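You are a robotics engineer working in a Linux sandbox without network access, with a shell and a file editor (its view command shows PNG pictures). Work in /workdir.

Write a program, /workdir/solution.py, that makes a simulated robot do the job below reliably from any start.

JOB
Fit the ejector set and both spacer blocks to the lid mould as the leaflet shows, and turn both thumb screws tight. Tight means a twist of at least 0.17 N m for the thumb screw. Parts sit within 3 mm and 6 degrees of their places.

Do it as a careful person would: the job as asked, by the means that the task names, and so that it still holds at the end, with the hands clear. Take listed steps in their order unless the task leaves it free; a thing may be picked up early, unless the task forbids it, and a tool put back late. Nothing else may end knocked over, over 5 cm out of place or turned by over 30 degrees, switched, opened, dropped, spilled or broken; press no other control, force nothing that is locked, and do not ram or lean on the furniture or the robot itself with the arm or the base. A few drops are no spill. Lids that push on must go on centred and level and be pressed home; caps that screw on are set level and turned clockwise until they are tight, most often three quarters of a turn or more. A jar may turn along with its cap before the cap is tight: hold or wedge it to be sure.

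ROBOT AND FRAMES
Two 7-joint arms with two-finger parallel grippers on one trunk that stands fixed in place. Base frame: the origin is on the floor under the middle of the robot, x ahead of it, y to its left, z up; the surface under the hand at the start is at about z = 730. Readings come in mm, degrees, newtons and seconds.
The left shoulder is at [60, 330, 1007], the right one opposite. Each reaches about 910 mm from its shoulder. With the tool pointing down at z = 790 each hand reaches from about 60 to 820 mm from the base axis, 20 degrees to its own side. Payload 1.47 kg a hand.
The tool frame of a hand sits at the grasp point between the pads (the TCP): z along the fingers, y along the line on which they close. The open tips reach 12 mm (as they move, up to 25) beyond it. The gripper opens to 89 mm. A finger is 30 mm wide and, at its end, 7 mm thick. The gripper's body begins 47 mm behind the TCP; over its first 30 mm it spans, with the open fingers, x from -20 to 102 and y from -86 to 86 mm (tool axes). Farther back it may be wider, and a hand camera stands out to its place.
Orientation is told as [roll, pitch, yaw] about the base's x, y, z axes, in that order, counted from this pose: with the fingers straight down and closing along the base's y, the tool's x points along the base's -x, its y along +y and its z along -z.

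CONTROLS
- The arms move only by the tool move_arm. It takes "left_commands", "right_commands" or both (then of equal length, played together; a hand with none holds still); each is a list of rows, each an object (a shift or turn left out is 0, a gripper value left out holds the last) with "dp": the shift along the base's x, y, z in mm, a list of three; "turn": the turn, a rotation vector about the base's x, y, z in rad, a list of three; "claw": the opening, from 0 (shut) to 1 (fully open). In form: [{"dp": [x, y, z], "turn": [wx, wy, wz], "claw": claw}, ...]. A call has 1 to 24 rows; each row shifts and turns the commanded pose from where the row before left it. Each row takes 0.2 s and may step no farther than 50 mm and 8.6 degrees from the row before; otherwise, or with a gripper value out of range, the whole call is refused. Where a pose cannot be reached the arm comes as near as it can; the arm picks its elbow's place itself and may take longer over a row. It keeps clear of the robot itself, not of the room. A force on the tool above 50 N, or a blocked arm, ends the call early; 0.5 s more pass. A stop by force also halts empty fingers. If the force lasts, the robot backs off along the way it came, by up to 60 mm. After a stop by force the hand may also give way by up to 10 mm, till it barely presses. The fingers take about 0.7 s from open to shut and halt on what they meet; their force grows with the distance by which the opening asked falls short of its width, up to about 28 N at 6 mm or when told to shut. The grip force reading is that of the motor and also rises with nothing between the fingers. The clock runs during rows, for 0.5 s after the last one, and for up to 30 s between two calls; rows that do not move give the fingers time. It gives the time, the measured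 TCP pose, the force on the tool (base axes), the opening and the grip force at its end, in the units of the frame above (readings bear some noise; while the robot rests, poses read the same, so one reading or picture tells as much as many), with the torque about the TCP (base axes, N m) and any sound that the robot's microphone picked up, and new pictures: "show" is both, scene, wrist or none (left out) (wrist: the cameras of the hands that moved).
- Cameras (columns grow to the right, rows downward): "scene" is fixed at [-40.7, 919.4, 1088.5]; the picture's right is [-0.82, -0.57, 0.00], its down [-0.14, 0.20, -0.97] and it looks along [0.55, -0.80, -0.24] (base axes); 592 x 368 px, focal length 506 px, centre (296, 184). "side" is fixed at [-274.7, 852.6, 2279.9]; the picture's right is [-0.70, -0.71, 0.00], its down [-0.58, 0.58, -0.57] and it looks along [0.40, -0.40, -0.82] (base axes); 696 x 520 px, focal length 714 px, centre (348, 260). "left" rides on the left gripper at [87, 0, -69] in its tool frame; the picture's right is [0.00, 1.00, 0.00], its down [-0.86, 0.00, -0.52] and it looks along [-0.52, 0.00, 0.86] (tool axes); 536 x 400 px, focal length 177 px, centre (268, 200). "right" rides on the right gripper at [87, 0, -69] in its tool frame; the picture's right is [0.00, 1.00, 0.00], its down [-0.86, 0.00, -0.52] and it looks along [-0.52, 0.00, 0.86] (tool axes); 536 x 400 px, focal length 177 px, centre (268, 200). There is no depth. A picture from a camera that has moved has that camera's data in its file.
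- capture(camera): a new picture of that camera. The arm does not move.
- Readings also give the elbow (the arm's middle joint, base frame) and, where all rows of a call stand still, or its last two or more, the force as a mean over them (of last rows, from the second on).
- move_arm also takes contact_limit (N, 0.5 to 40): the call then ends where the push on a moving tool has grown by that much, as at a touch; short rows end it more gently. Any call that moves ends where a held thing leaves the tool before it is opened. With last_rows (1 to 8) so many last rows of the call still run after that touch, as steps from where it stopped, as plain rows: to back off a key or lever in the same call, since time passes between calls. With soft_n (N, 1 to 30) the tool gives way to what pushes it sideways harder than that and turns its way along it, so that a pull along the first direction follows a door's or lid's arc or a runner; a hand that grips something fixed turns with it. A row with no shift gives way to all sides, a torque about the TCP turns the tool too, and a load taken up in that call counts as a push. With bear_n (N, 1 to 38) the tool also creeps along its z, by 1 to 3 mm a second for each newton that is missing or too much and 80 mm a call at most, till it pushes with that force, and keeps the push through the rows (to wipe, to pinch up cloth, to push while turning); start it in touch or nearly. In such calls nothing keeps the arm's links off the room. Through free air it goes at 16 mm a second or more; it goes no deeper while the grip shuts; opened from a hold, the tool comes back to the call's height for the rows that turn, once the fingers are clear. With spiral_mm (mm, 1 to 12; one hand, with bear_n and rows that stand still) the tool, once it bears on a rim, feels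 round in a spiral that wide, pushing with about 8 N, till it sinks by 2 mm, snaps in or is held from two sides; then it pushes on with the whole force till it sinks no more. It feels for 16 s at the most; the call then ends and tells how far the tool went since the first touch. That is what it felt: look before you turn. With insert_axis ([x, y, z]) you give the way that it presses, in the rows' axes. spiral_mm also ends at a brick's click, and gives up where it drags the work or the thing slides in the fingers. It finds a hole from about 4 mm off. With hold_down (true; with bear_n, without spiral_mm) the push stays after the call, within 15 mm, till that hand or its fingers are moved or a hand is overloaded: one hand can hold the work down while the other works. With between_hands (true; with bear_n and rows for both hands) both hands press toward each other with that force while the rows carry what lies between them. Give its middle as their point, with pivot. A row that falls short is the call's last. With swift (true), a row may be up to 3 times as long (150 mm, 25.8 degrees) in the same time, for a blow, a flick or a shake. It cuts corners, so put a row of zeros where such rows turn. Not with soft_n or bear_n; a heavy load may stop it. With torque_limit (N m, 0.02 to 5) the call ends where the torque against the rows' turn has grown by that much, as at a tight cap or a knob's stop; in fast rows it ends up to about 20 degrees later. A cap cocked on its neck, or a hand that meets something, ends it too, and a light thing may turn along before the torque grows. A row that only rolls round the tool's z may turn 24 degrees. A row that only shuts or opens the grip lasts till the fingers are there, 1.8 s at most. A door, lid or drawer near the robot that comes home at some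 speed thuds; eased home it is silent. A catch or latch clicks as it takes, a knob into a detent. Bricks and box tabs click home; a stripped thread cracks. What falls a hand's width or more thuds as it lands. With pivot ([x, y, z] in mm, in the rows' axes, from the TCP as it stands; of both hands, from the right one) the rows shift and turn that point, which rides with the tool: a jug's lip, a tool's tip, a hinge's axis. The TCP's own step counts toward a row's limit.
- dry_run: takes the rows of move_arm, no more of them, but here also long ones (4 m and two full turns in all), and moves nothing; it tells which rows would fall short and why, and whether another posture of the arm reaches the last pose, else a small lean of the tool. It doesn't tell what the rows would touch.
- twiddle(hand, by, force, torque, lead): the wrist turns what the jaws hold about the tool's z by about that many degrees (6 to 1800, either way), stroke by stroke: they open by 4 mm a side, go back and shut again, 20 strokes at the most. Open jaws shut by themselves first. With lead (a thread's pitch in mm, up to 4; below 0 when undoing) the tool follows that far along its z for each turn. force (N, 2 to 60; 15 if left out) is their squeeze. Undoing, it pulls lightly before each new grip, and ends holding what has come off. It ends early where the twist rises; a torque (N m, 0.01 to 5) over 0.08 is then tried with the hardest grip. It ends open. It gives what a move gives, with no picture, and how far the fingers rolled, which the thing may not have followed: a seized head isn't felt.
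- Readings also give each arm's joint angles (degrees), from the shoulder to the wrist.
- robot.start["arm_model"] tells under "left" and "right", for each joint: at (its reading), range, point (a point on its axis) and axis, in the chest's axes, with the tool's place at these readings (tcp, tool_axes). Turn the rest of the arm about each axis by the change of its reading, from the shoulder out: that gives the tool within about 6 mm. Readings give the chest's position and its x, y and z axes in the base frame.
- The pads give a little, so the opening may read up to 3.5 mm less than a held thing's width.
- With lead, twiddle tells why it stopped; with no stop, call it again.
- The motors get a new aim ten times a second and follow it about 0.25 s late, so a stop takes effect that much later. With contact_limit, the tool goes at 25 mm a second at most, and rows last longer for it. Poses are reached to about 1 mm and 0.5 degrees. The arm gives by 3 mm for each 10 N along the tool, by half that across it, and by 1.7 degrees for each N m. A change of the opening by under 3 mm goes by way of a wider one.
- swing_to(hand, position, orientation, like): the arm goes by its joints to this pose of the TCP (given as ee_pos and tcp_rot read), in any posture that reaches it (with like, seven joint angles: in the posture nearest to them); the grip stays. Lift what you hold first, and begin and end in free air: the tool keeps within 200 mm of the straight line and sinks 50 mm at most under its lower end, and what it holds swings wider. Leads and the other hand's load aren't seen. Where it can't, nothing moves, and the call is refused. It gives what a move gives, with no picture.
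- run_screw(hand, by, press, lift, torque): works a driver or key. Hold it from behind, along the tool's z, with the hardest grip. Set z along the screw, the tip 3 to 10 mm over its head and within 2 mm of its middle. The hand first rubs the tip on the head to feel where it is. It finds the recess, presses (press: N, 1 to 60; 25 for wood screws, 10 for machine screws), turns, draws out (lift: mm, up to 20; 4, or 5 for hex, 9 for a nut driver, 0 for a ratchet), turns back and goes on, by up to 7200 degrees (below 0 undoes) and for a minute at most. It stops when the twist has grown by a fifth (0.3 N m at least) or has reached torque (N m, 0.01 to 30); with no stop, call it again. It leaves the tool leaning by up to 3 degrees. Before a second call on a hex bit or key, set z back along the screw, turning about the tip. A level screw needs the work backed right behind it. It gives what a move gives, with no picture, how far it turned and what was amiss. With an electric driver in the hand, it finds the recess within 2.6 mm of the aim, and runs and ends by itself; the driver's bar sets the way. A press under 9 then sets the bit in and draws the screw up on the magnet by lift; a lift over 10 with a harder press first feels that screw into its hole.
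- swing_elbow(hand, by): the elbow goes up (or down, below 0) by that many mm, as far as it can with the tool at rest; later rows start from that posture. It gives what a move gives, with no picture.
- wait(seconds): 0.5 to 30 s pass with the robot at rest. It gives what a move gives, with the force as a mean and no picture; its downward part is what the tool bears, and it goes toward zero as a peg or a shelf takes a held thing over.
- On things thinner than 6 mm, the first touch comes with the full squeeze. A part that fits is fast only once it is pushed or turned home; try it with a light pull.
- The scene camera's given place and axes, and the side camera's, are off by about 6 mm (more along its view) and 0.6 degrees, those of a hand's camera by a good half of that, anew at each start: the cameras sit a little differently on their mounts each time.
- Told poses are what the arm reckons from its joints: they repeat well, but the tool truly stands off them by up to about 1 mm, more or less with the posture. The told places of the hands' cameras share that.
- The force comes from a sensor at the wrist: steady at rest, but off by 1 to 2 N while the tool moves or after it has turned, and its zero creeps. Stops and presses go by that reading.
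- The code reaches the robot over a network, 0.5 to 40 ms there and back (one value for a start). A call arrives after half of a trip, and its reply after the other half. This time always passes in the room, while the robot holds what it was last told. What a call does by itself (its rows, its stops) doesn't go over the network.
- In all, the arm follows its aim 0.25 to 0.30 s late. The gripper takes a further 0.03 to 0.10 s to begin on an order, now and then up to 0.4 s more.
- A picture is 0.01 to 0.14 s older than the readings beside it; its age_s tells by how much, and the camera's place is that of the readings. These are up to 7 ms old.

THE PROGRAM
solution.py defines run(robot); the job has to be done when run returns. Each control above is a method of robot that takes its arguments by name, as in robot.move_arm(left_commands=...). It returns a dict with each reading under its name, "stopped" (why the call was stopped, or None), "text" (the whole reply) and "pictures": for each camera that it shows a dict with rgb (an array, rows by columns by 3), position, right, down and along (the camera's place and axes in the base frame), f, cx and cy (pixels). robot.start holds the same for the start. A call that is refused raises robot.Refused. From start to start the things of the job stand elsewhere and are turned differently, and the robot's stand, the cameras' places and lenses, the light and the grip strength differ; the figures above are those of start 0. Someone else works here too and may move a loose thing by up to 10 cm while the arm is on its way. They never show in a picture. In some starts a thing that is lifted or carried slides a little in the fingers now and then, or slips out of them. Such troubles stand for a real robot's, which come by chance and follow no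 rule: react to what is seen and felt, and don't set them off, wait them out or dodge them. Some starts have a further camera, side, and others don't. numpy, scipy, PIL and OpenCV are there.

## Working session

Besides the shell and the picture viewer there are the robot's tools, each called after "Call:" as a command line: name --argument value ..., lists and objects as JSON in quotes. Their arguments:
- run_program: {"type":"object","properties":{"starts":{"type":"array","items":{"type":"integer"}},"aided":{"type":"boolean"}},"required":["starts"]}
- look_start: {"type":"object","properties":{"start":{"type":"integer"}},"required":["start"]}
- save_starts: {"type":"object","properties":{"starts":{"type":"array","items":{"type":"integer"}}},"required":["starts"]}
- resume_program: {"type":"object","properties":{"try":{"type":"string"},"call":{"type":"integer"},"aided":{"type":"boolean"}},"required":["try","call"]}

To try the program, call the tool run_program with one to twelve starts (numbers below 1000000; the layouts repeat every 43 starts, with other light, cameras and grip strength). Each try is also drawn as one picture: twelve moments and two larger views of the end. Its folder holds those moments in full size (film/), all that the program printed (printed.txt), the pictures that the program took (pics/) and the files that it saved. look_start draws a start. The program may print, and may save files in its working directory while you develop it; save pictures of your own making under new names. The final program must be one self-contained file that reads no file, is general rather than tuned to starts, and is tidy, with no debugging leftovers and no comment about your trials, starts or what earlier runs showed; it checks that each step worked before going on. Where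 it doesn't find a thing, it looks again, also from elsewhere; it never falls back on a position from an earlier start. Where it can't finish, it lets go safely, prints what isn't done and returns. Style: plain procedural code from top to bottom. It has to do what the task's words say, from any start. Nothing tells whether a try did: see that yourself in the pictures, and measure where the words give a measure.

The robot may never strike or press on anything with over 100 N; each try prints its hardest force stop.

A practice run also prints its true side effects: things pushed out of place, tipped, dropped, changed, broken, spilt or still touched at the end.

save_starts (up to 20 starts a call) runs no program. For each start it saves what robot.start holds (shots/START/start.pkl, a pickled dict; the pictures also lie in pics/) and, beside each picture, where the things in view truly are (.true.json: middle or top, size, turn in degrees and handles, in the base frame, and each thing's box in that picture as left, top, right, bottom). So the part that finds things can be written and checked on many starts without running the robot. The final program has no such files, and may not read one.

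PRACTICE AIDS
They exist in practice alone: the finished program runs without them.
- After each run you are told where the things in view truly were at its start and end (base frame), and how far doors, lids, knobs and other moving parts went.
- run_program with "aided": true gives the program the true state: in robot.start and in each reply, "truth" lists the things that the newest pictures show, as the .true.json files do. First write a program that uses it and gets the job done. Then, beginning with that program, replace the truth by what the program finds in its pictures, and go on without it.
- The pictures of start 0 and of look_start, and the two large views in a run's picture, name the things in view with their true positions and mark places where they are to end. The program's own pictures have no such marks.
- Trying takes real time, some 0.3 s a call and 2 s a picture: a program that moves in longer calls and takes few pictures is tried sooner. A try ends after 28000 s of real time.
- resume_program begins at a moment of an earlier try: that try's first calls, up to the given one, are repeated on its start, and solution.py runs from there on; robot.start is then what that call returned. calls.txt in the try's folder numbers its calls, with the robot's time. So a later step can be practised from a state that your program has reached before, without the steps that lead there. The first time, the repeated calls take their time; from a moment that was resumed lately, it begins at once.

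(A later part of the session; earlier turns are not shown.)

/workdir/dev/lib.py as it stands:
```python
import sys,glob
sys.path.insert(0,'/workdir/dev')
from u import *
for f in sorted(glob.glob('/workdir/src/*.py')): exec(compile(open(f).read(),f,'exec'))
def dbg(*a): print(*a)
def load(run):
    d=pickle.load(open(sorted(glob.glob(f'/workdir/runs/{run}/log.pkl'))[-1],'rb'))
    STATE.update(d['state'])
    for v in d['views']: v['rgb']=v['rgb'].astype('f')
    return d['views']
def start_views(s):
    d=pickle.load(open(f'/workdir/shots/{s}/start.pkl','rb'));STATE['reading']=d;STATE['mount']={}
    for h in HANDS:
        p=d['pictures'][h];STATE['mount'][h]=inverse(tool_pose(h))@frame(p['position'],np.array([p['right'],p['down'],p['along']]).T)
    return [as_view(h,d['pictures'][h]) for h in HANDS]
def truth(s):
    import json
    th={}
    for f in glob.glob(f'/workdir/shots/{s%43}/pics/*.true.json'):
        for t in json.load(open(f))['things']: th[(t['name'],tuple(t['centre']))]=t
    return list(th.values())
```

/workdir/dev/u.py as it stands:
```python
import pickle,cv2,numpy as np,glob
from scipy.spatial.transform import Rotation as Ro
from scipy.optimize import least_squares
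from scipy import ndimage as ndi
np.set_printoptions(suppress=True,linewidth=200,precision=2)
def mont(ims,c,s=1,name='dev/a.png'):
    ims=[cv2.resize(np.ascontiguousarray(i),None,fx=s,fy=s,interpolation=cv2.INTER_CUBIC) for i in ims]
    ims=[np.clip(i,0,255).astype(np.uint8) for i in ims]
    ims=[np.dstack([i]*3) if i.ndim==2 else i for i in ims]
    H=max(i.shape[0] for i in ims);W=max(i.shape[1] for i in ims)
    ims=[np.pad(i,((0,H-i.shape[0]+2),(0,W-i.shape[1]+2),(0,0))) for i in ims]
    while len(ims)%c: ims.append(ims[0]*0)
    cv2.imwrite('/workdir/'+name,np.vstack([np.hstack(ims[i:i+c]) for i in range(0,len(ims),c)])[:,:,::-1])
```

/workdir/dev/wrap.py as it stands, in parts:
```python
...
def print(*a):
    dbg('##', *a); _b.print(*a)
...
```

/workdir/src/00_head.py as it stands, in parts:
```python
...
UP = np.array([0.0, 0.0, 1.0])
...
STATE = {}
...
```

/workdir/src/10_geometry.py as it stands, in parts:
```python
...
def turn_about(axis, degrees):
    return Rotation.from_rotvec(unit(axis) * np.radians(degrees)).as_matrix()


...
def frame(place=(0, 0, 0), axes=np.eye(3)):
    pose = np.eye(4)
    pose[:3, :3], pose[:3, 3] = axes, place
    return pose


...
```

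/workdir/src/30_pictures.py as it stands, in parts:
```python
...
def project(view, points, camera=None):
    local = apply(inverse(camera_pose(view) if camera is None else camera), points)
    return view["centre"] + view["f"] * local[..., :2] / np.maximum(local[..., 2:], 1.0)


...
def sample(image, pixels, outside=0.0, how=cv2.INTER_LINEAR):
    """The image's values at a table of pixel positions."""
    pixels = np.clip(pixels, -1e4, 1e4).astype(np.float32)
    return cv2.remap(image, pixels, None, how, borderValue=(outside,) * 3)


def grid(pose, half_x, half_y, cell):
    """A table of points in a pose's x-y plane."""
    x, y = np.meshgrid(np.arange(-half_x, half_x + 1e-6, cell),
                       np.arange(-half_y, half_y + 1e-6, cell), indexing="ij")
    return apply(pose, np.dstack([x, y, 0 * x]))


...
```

```bash
cd /workdir && f=$(ls -d runs/*_start21|tail -1)/log.txt; grep calib\  $f; sed -n '/dry_run/,$p' $f | cut -c1-420
```

```text
calib left 47 [1.01, 0.39, -0.91, 0.21, -0.0, -0.02, -1.92, -1.75, 0.66, 0.18] 0.08 [498.58, 4.25, 742.66] 0.18
calib right 48 [1.9, 2.05, 4.21, 0.08, -0.25, -0.2, -0.79, -0.35, -1.22, -0.43] 0.11 [497.79, 3.9, 741.44] -0.25
76 dry_run right hand would fall short: row 2, 3 (row 2: the arm would meet the robot's body; short by 189.0 mm and 0.0 degrees; another posture of the arm reaches the last pose)
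{'stopped': None, 'text': "right hand would fall short: row 2, 3 (row 2: the arm would meet the robot's body; short by 189.0 mm and 0.0 degrees; another posture of the arm reaches the last pose)", 'right hand would fall short': "row 2, 3 (row 2: the arm would meet the robot's body; short by 189.0 mm and 0.0 degrees; another posture of the arm reaches the last pose)", 'truth': [{'name': 'pin plate', 'centre': [548.0, 
77 dry_run right hand would fall short: row 2, 3 (row 2: joint 1, 5 at its end (1 is at the shoulder); short by 2.0 mm and 7.0 degrees; another posture of the arm reaches the last pose)
{'stopped': None, 'text': 'right hand would fall short: row 2, 3 (row 2: joint 1, 5 at its end (1 is at the shoulder); short by 2.0 mm and 7.0 degrees; another posture of the arm reaches the last pose)', 'right hand would fall short': 'row 2, 3 (row 2: joint 1, 5 at its end (1 is at the shoulder); short by 2.0 mm and 7.0 degrees; another posture of the arm reaches the last pose)', 'truth': [{'name': 'pin plate', 'cen
78 dry_run every row is in reach
{'stopped': None, 'text': 'every row is in reach', 'every row is in reach': '', 'truth': [{'name': 'pin plate', 'centre': [548.0, 275.0, 756.0], 'size': [190.0, 74.0, 10.0], 'yaw': -90.0, 'tilt': 0, 'foot_top_z': [751.0, 761.0]}, {'name': 'back plate', 'centre': [548.0, -265.0, 756.0], 'size': [190.0, 74.0, 10.0], 'yaw': -90.0, 'tilt': 0, 'foot_top_z': [751.0, 761.0]}, {'name': 'guide pillar', 'centre': [343.0, -187.
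79 142s run/run/go r [345.3, -194.0, 870.7] [1.2, 0.4, 89.7] F [-1.7, -2.3, 1.0] M [0.35, -0.25, 0.06] w 40.3 0.0
80 142s run/run/go r [341.7, -187.8, 812.2] [0.5, -0.3, 89.7] F [-1.6, -1.6, 1.0] M [0.24, -0.25, 0.07] w 40.3 0.0
81 144s run/settle/go r [341.6, -188.0, 810.4] [-0.1, 0.1, 89.7] F [-2.0, -2.0, 1.0] M [0.3, -0.3, 0.07] w 40.3 0.1
82 144s run/settle/go r [342.3, -186.6, 811.6] [-0.1, 0.1, 89.7] F [-1.9, -2.4, 0.9] M [0.37, -0.29, 0.06] w 40.3 0.1
83 145s run/settle/go r [341.9, -187.9, 811.3] [-0.1, 0.0, 89.7] F [-1.9, -2.2, 0.9] M [0.34, -0.28, 0.08] w 40.3 0.0
84 146s run/settle/go r [341.4, -187.0, 811.6] [-0.1, 0.1, 89.7] F [-1.7, -2.1, 1.2] M [0.32, -0.26, 0.07] w 40.3 0.0
85 147s run/snap/look r [341.4, -187.0, 811.6] [-0.1, 0.0, 89.7] F [-1.8, -2.1, 1.1] M [0.3, -0.27, 0.07] w 40.3 0.0
   view 32 pillar pre
86 149s run/run/set_opening r [341.5, -187.0, 811.6] [-0.2, 0.0, 89.7] F [-1.6, -2.1, 1.0] M [0.33, -0.31, 0.07] w 11.9 25.3
87 150s run/snap/look r [341.5, -187.0, 811.6] [-0.2, 0.0, 89.7] F [-1.4, -2.1, 1.0] M [0.33, -0.32, 0.07] w 11.9 24.8
   view 33 pillar held
88 151s run/run/shift r [342.1, -187.0, 851.4] [-0.1, 0.0, 89.7] F [-1.8, -2.2, 0.6] M [0.33, -0.27, 0.07] w 11.9 24.8
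89 152s run/snap/look r [342.1, -187.0, 851.1] [-0.1, 0.0, 89.7] F [-1.9, -2.2, 0.4] M [0.33, -0.29, 0.07] w 11.9 25.3
   view 34 pillar up
90 154s run/run/go r [497.6, -73.9, 891.3] [0.2, 0.1, 89.7] F [-1.9, -2.1, 0.5] M [0.32, -0.29, 0.06] w 11.9 24.8
91 155s run/run/go r [512.8, -74.0, 868.4] [0.1, 0.0, 89.7] F [-1.8, -2.1, 0.3] M [0.32, -0.26, 0.07] w 11.9 25.7
92 156s run/settle/go r [511.3, -74.9, 867.4] [0.1, 0.0, 89.7] F [-1.6, -2.0, 0.4] M [0.31, -0.24, 0.07] w 11.9 25.1
93 157s run/settle/go r [513.3, -74.0, 866.9] [-0.4, -0.1, 89.7] F [-1.8, -2.0, 0.4] M [0.31, -0.27, 0.07] w 11.9 24.6
94 158s run/settle/go r [512.3, -74.3, 867.8] [0.1, 0.0, 89.7] F [-1.7, -2.0, 0.3] M [0.31, -0.25, 0.07] w 11.9 24.8
95 159s run/settle/go r [512.3, -74.2, 867.5] [0.1, 0.0, 90.3] F [-2.0, -2.2, 0.3] M [0.34, -0.3, 0.07] w 11.9 25.2
OFFSET 15 0 [512.44, -74.17, 867.44]
96 160s run/snap/look r [512.3, -74.2, 867.6] [0.1, 0.0, 90.3] F [-1.9, -2.0, 0.4] M [0.31, -0.28, 0.07] w 11.9 24.4
   view 35 pillar over
97 162s run/run/shift r [512.3, -73.5, 863.0] [0.1, 0.0, 90.3] F [-0.4, 0.0, 0.6] M [-0.01, 0.01, 0.0] w 11.9 24.6 stopped in row 7 (right hand): the force on the tool changed by as much as was asked; the commanded pose now lies on the row's line, as far along as the tool got
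98 163s _run_code/run/run r [511.2, -73.9, 863.1] [0.1, 0.1, 90.2] F [0.1, -0.1, -0.0] M [-0.01, 0.03, 0.0] w 11.9 25.1
99 165s run/run/shift r [511.3, -73.8, 863.1] [0.1, 0.0, 90.3] F [-0.2, -0.2, 2.2] M [-0.01, 0.03, 0.0] w 11.9 25.0
100 166s run/run/shift r [511.7, -73.7, 863.0] [0.1, 0.1, 90.2] F [-1.2, -1.0, 5.9] M [-0.05, 0.13, 0.01] w 11.9 24.7
101 167s run/run/go r [511.2, -73.9, 863.2] [0.1, 0.1, 90.3] F [0.2, 0.1, -0.8] M [-0.01, 0.02, 0.0] w 11.9 25.0
102 168s run/run/go r [500.4, -74.2, 868.6] [0.1, 0.1, 89.7] F [-0.1, -0.2, -0.6] M [0.02, 0.01, 0.0] w 11.9 25.2
103 169s run/settle/go r [500.4, -74.4, 868.1] [0.1, 0.1, 89.7] F [0.3, -0.1, -0.7] M [0.02, 0.04, 0.0] w 11.9 24.5
104 170s run/settle/go r [500.3, -73.5, 867.0] [-0.4, -0.1, 89.8] F [0.3, -0.3, -0.9] M [0.04, 0.04, 0.01] w 11.9 24.6
105 171s run/settle/go r [499.1, -74.7, 867.3] [0.3, -0.4, 89.7] F [0.2, -0.1, -0.7] M [0.02, 0.03, 0.0] w 11.9 24.9
106 172s run/settle/go r [500.0, -73.5, 867.2] [0.1, 0.1, 89.7] F [0.0, -0.1, -0.7] M [0.02, -0.01, 0.0] w 11.9 25.2
OFFSET 2.5 0 [499.94, -74.11, 867.44]
107 174s run/run/shift r [500.2, -73.5, 863.2] [0.1, 0.0, 89.7] F [0.3, -0.1, 0.2] M [0.03, 0.01, 0.0] w 11.9 25.1 stopped in row 7 (right hand): the force on the tool changed by as much as was asked; the commanded pose now lies on the row's line, as far along as the tool got
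108 175s _run_code/run/run r [500.2, -73.5, 863.2] [0.1, 0.1, 89.7] F [0.1, -0.0, 0.3] M [0.01, 0.0, 0.0] w 11.9 25.1
109 176s run/run/shift r [500.3, -73.5, 863.1] [0.1, 0.1, 89.7] F [-0.5, -0.2, 2.6] M [-0.04, 0.01, -0.01] w 11.9 24.6
110 178s run/run/shift r [500.6, -73.3, 863.1] [0.2, 0.1, 89.7] F [-2.0, -1.0, 6.4] M [-0.09, 0.08, -0.01] w 11.9 24.9
111 179s run/run/go r [499.6, -73.4, 864.0] [0.1, 0.1, 89.8] F [0.2, -0.1, -0.2] M [0.03, 0.02, 0.0] w 11.9 24.7
112 180s run/run/go r [500.0, -75.0, 867.5] [-0.3, 0.0, 89.8] F [-0.1, 0.0, -0.5] M [0.0, -0.02, 0.0] w 11.9 25.1
113 181s run/settle/go r [498.4, -73.5, 867.5] [0.2, 0.1, 89.8] F [0.0, -0.1, -0.5] M [0.02, 0.0, 0.0] w 11.9 24.4
114 182s run/settle/go r [498.7, -74.5, 867.4] [-0.3, -0.1, 89.3] F [0.1, 0.2, -0.7] M [-0.03, 0.01, 0.0] w 11.9 24.4
115 182s run/settle/go r [498.3, -73.5, 867.1] [0.2, 0.1, 89.8] F [0.1, -0.2, -0.6] M [0.03, 0.0, -0.01] w 11.9 24.8
116 183s run/settle/go r [499.8, -74.2, 868.3] [0.2, 0.1, 89.8] F [0.1, 0.2, -0.3] M [-0.02, 0.01, -0.01] w 11.9 25.0
OFFSET 1.5 0 [498.94, -74.11, 867.44]
117 186s run/run/shift r [498.6, -74.2, 861.4] [-0.1, -0.1, 89.8] F [-0.2, 0.4, -0.5] M [0.05, 0.05, 0.01] w 11.9 24.9 stopped in row 9 (right hand): the force on the tool changed by as much as was asked; the commanded pose now lies on the row's line, as far along as the tool got
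118 187s _run_code/run/run r [499.0, -74.0, 861.4] [0.1, 0.0, 89.8] F [-1.6, -0.2, 0.5] M [0.0, 0.18, 0.0] w 11.9 24.5
119 189s run/run/shift r [498.9, -74.3, 861.3] [0.0, -0.2, 89.8] F [-2.3, 0.8, 1.7] M [0.09, 0.13, 0.0] w 11.9 24.8
120 190s run/run/shift r [498.9, -74.1, 860.9] [0.1, -0.3, 89.8] F [-2.8, 1.2, 3.8] M [0.07, 0.18, 0.0] w 11.9 25.2
121 191s run/run/go r [499.3, -75.3, 864.5] [-0.1, 0.0, 89.8] F [-0.1, 0.0, -0.9] M [0.0, -0.03, 0.01] w 11.9 24.9
122 192s run/run/go r [498.4, -73.0, 867.9] [-0.2, 0.0, 89.8] F [0.3, -0.4, -0.6] M [0.06, 0.05, 0.0] w 11.9 25.1
123 193s run/settle/go r [499.0, -73.6, 867.7] [0.3, 0.1, 89.8] F [0.1, -0.1, -0.6] M [0.02, 0.01, -0.01] w 11.9 24.7
124 194s run/settle/go r [497.8, -75.2, 867.3] [-0.1, 0.0, 89.8] F [0.1, 0.0, -0.6] M [0.0, 0.01, 0.0] w 11.9 24.7
125 195s run/settle/go r [498.7, -73.8, 867.2] [-0.1, 0.0, 89.8] F [-0.1, -0.1, -0.7] M [0.01, -0.01, 0.0] w 11.9 24.9
126 196s run/settle/go r [498.6, -73.8, 867.2] [-0.1, 0.0, 89.8] F [0.1, 0.0, -0.7] M [0.0, 0.01, 0.0] w 11.9 24.7
OFFSET 1 0 [498.44, -74.11, 867.44]
127 198s run/run/shift r [498.0, -73.7, 857.2] [-0.1, -0.1, 89.8] F [-0.1, 0.2, -0.5] M [-0.01, -0.02, 0.01] w 11.9 24.6
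128 200s _run_code/run/run r [498.1, -73.7, 857.4] [-0.1, -0.1, 89.8] F [-0.2, 0.1, -0.6] M [-0.01, -0.02, 0.0] w 11.9 25.1
129 201s run/run/shift r [498.1, -73.7, 856.1] [-0.1, -0.1, 89.8] F [-0.1, 0.2, -0.6] M [-0.01, -0.01, 0.0] w 11.9 25.0
130 203s run/run/shift r [498.0, -73.7, 854.7] [-0.1, 0.0, 89.8] F [-0.0, 0.2, -0.5] M [-0.04, 0.0, 0.01] w 11.9 24.6
131 204s run/run/go r [498.1, -73.8, 866.6] [0.2, 0.1, 89.8] F [0.1, 0.1, -0.8] M [0.0, 0.01, 0.0] w 11.9 24.8
132 204s run/run/go r [497.7, -72.5, 867.9] [0.2, 0.1, 89.8] F [-0.2, -0.1, -0.7] M [0.01, -0.03, 0.01] w 11.9 24.9
133 205s run/settle/go r [496.8, -72.5, 867.5] [-0.3, -0.1, 89.3] F [0.1, 0.0, -0.8] M [-0.01, 0.02, 0.01] w 11.9 25.0
134 206s run/settle/go r [497.9, -72.7, 867.4] [0.3, -0.1, 90.0] F [0.1, 0.1, -0.6] M [-0.02, 0.01, 0.01] w 11.9 25.4
135 207s run/settle/go r [497.8, -72.7, 867.0] [-0.1, -0.2, 89.5] F [0.0, -0.2, -0.7] M [0.02, 0.0, 0.01] w 11.9 25.1
136 208s run/settle/go r [497.6, -72.6, 867.6] [-0.1, -0.2, 90.0] F [-0.2, 0.0, -0.7] M [-0.01, -0.02, 0.01] w 11.9 25.3
OFFSET 0 1.5 [497.45, -72.6, 867.44]
137 211s run/run/shift r [497.2, -73.0, 857.5] [-0.2, 0.0, 90.0] F [1.1, -1.4, -0.4] M [-0.11, -0.05, 0.0] w 11.9 25.3
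138 212s _run_code/run/run r [497.1, -72.7, 857.5] [-0.2, 0.0, 90.0] F [1.0, -1.6, -0.8] M [-0.15, -0.02, 0.0] w 11.9 24.8
139 214s run/run/shift r [497.0, -73.0, 856.4] [-0.1, -0.1, 90.0] F [0.2, -0.8, -0.4] M [-0.04, -0.07, 0.0] w 11.9 24.4
140 216s run/run/shift r [497.2, -72.9, 854.9] [-0.1, -0.2, 90.0] F [0.5, -0.2, -0.7] M [0.01, -0.01, 0.0] w 11.9 25.1
141 216s run/run/go r [496.9, -73.1, 866.9] [-0.1, -0.2, 90.0] F [-0.1, 0.1, -0.9] M [-0.02, -0.01, -0.01] w 11.9 24.6
142 217s run/run/go r [497.2, -74.9, 868.0] [-0.2, 0.2, 89.5] F [0.0, 0.1, -0.5] M [-0.01, -0.01, 0.0] w 11.9 24.7
143 218s run/settle/go r [497.3, -74.6, 867.4] [0.3, 0.4, 90.0] F [-0.2, 0.1, -0.6] M [-0.01, -0.02, 0.0] w 11.9 24.7
144 219s run/settle/go r [497.7, -75.6, 867.0] [-0.2, -0.4, 89.6] F [0.0, 0.1, -0.7] M [-0.01, 0.01, 0.0] w 11.9 25.0
145 220s run/settle/go r [497.4, -74.6, 866.9] [0.1, 0.2, 89.6] F [0.1, -0.1, -0.8] M [0.01, 0.01, 0.0] w 11.9 24.6
146 221s run/settle/go r [497.8, -75.8, 867.8] [0.1, 0.2, 90.1] F [0.0, -0.3, -0.6] M [0.04, -0.01, 0.0] w 11.9 24.8
OFFSET 0 -1 [497.44, -75.1, 867.44]
147 223s run/run/shift r [497.8, -75.5, 863.1] [0.1, 0.2, 90.1] F [0.0, 0.2, 0.1] M [0.0, -0.03, 0.0] w 11.9 25.1 stopped in row 7 (right hand): the force on the tool changed by as much as was asked; the commanded pose now lies on the row's line, as far along as the tool got
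148 224s _run_code/run/run r [497.8, -75.5, 863.1] [0.1, 0.2, 90.1] F [0.1, 0.1, -0.1] M [0.02, 0.0, 0.0] w 11.9 25.2
149 226s run/run/shift r [497.9, -75.4, 863.1] [0.2, 0.2, 90.1] F [-0.4, -0.2, 2.4] M [-0.05, 0.02, 0.0] w 11.9 25.4
150 227s run/run/shift r [498.2, -75.2, 863.0] [0.2, 0.2, 90.1] F [-1.4, -0.6, 6.0] M [-0.1, 0.09, 0.0] w 11.9 25.2
151 228s run/run/go r [496.8, -75.4, 863.6] [0.2, 0.2, 90.1] F [-0.2, 0.2, -1.0] M [-0.03, -0.02, 0.0] w 11.9 24.9
152 229s run/run/go r [498.4, -74.1, 867.9] [-0.1, -0.4, 89.6] F [0.0, 0.3, -0.8] M [-0.04, -0.01, 0.0] w 11.9 24.8
153 230s run/settle/go r [497.1, -74.4, 867.7] [-0.3, 0.1, 89.6] F [-0.1, 0.3, -0.7] M [-0.04, -0.01, 0.0] w 11.9 24.4
154 231s run/settle/go r [497.3, -74.3, 867.4] [0.2, 0.2, 90.1] F [-0.1, 0.1, -0.5] M [-0.02, -0.01, 0.0] w 11.9 24.6
155 232s run/settle/go r [497.1, -73.4, 868.0] [-0.1, -0.4, 89.6] F [0.1, 0.2, -0.7] M [-0.03, 0.02, -0.01] w 11.9 24.6
156 233s run/settle/go r [497.3, -74.4, 866.6] [0.2, 0.3, 89.6] F [0.0, 0.1, -0.4] M [-0.02, 0.0, 0.0] w 11.9 24.9
OFFSET 0 0 [497.44, -74.1, 867.44]
157 234s run/snap/look r [497.3, -74.5, 866.6] [0.2, 0.3, 89.6] F [0.0, 0.1, -0.5] M [-0.02, 0.0, 0.0] w 11.9 24.6
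   view 36 pillar over
158 236s run/run/shift r [497.7, -74.1, 860.8] [0.2, 0.2, 89.6] F [-0.1, 0.8, -0.6] M [0.02, 0.0, -0.01] w 11.9 24.8 stopped in row 9 (right hand): the force on the tool changed by as much as was asked; the commanded pose now lies on the row's line, as far along as the tool got
159 237s _run_code/run/run r [497.7, -74.1, 860.8] [0.2, 0.2, 89.6] F [-0.0, 0.3, -0.4] M [0.02, -0.03, 0.0] w 11.9 24.7
160 239s run/run/shift r [497.7, -73.6, 859.7] [0.2, 0.2, 89.6] F [0.0, 0.5, -0.7] M [0.05, 0.01, 0.0] w 11.9 25.2
161 241s run/run/shift r [498.1, -74.2, 858.7] [0.1, 0.1, 89.6] F [0.2, 1.9, 0.0] M [0.13, -0.05, 0.0] w 11.9 24.9
162 244s run/run/shift r [498.3, -73.9, 841.2] [0.2, 0.3, 89.6] F [-0.4, 0.1, 0.5] M [-0.01, 0.04, -0.01] w 11.9 25.1 stopped in row 13 (right hand): the force on the tool changed by as much as was asked; the commanded pose now lies on the row's line, as far along as the tool got
163 245s _run_code/run/run r [497.5, -73.9, 841.0] [0.1, 0.2, 89.6] F [0.6, 0.5, -0.2] M [0.07, -0.04, 0.0] w 11.9 25.2
164 246s run/snap/look r [497.5, -73.9, 841.0] [0.1, 0.2, 89.6] F [1.1, 0.9, -0.3] M [0.04, -0.04, 0.0] w 11.9 24.9
   view 37 pillar in
165 247s run/run/set_opening r [497.7, -74.8, 841.2] [0.1, 0.2, 89.6] F [0.1, 0.1, -0.1] M [0.01, -0.04, 0.0] w 40.0 0.1
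166 248s run/snap/look r [497.6, -74.8, 841.2] [0.1, 0.2, 89.6] F [-0.1, -0.0, -0.2] M [0.01, -0.01, 0.0] w 40.0 0.1
   view 38 pillar free
167 249s run/run/shift r [497.9, -74.7, 881.6] [0.0, 0.1, 89.6] F [-0.3, 0.0, -0.2] M [-0.01, -0.05, 0.0] w 40.0 0.1
168 250s run/snap/look r [498.1, -74.9, 881.2] [0.1, 0.2, 89.6] F [-0.0, 0.2, -0.2] M [-0.02, 0.0, 0.0] w 40.0 0.0
   view 39 pillar free
169 254s run/park/go r [400.2, -380.0, 979.1] [-0.2, 0.0, -179.9] F [-0.4, -0.7, 0.3] M [0.11, -0.08, 0.04] w 40.0 0.1
real 175.17 cpu 2.96
```

```bash
cd /workdir && cat >> dev/lib.py <<'E'
def ruled(v,pose,hx,hy,cell,gain=1,tick=10):
    im=np.clip(sample(v['rgb'],project(v,grid(pose,hx,hy,cell)),how=cv2.INTER_CUBIC)*gain,0,255).astype(np.uint8).copy()
    for x in range(-int(hx)//tick*tick,int(hx)+1,tick):
        for y in range(-int(hy)//tick*tick,int(hy)+1,tick):
            cv2.circle(im,(int(round((y+hy)/cell)),int(round((x+hx)/cell))),2 if x%50==0 and y%50==0 else 1,(255,0,0) if x and y else (0,255,0),-1)
    return im
E
cat > dev/t.py <<'E'
exec(open('/workdir/dev/lib.py').read())
V=load('007_start21')
print([(i,v['tag']) for i,v in enumerate(V) if v['tag']])
L,R=STATE['mould by']['left'],STATE['mould by']['right']
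mont([ruled(V[18],L@frame([50,270,19]),50,110,.25),ruled(V[25],R@frame([50,-270,19]),50,110,.25),
ruled(V[23],L@frame([-155,270,22]),35,110,.25),ruled(V[30],R@frame([-155,-270,22]),35,110,.25),
ruled(V[24],L@frame([-155,270,40],turn_about([0,1,0],90)),50,110,.25),ruled(V[31],R@frame([-155,-270,40],turn_about([0,1,0],90)),50,110,.25),
ruled(V[27],R@frame([-60,-270,48],turn_about(UP,2)),30,110,.25),ruled(V[15],R@frame([-60,0,65]),30,110,.25)],2)
mont([V[i]['rgb'] for i in (32,33,34,35,37,39)],3,1.2,'dev/b.png')
E
python3 dev/t.py
```

```text
[(18, 'pinplate'), (19, 'pinplate'), (20, 'pinplate'), (21, 'pins'), (22, 'pins'), (23, 'pins'), (24, 'pins'), (25, 'backplate'), (26, 'backplate'), (27, 'spacer'), (28, 'spacer'), (29, 'rack'), (30, 'rack'), (31, 'rack'), (32, 'pillar pre'), (33, 'pillar held'), (34, 'pillar up'), (35, 'pillar over'), (36, 'pillar over'), (37, 'pillar in'), (38, 'pillar free'), (39, 'pillar free')]
```

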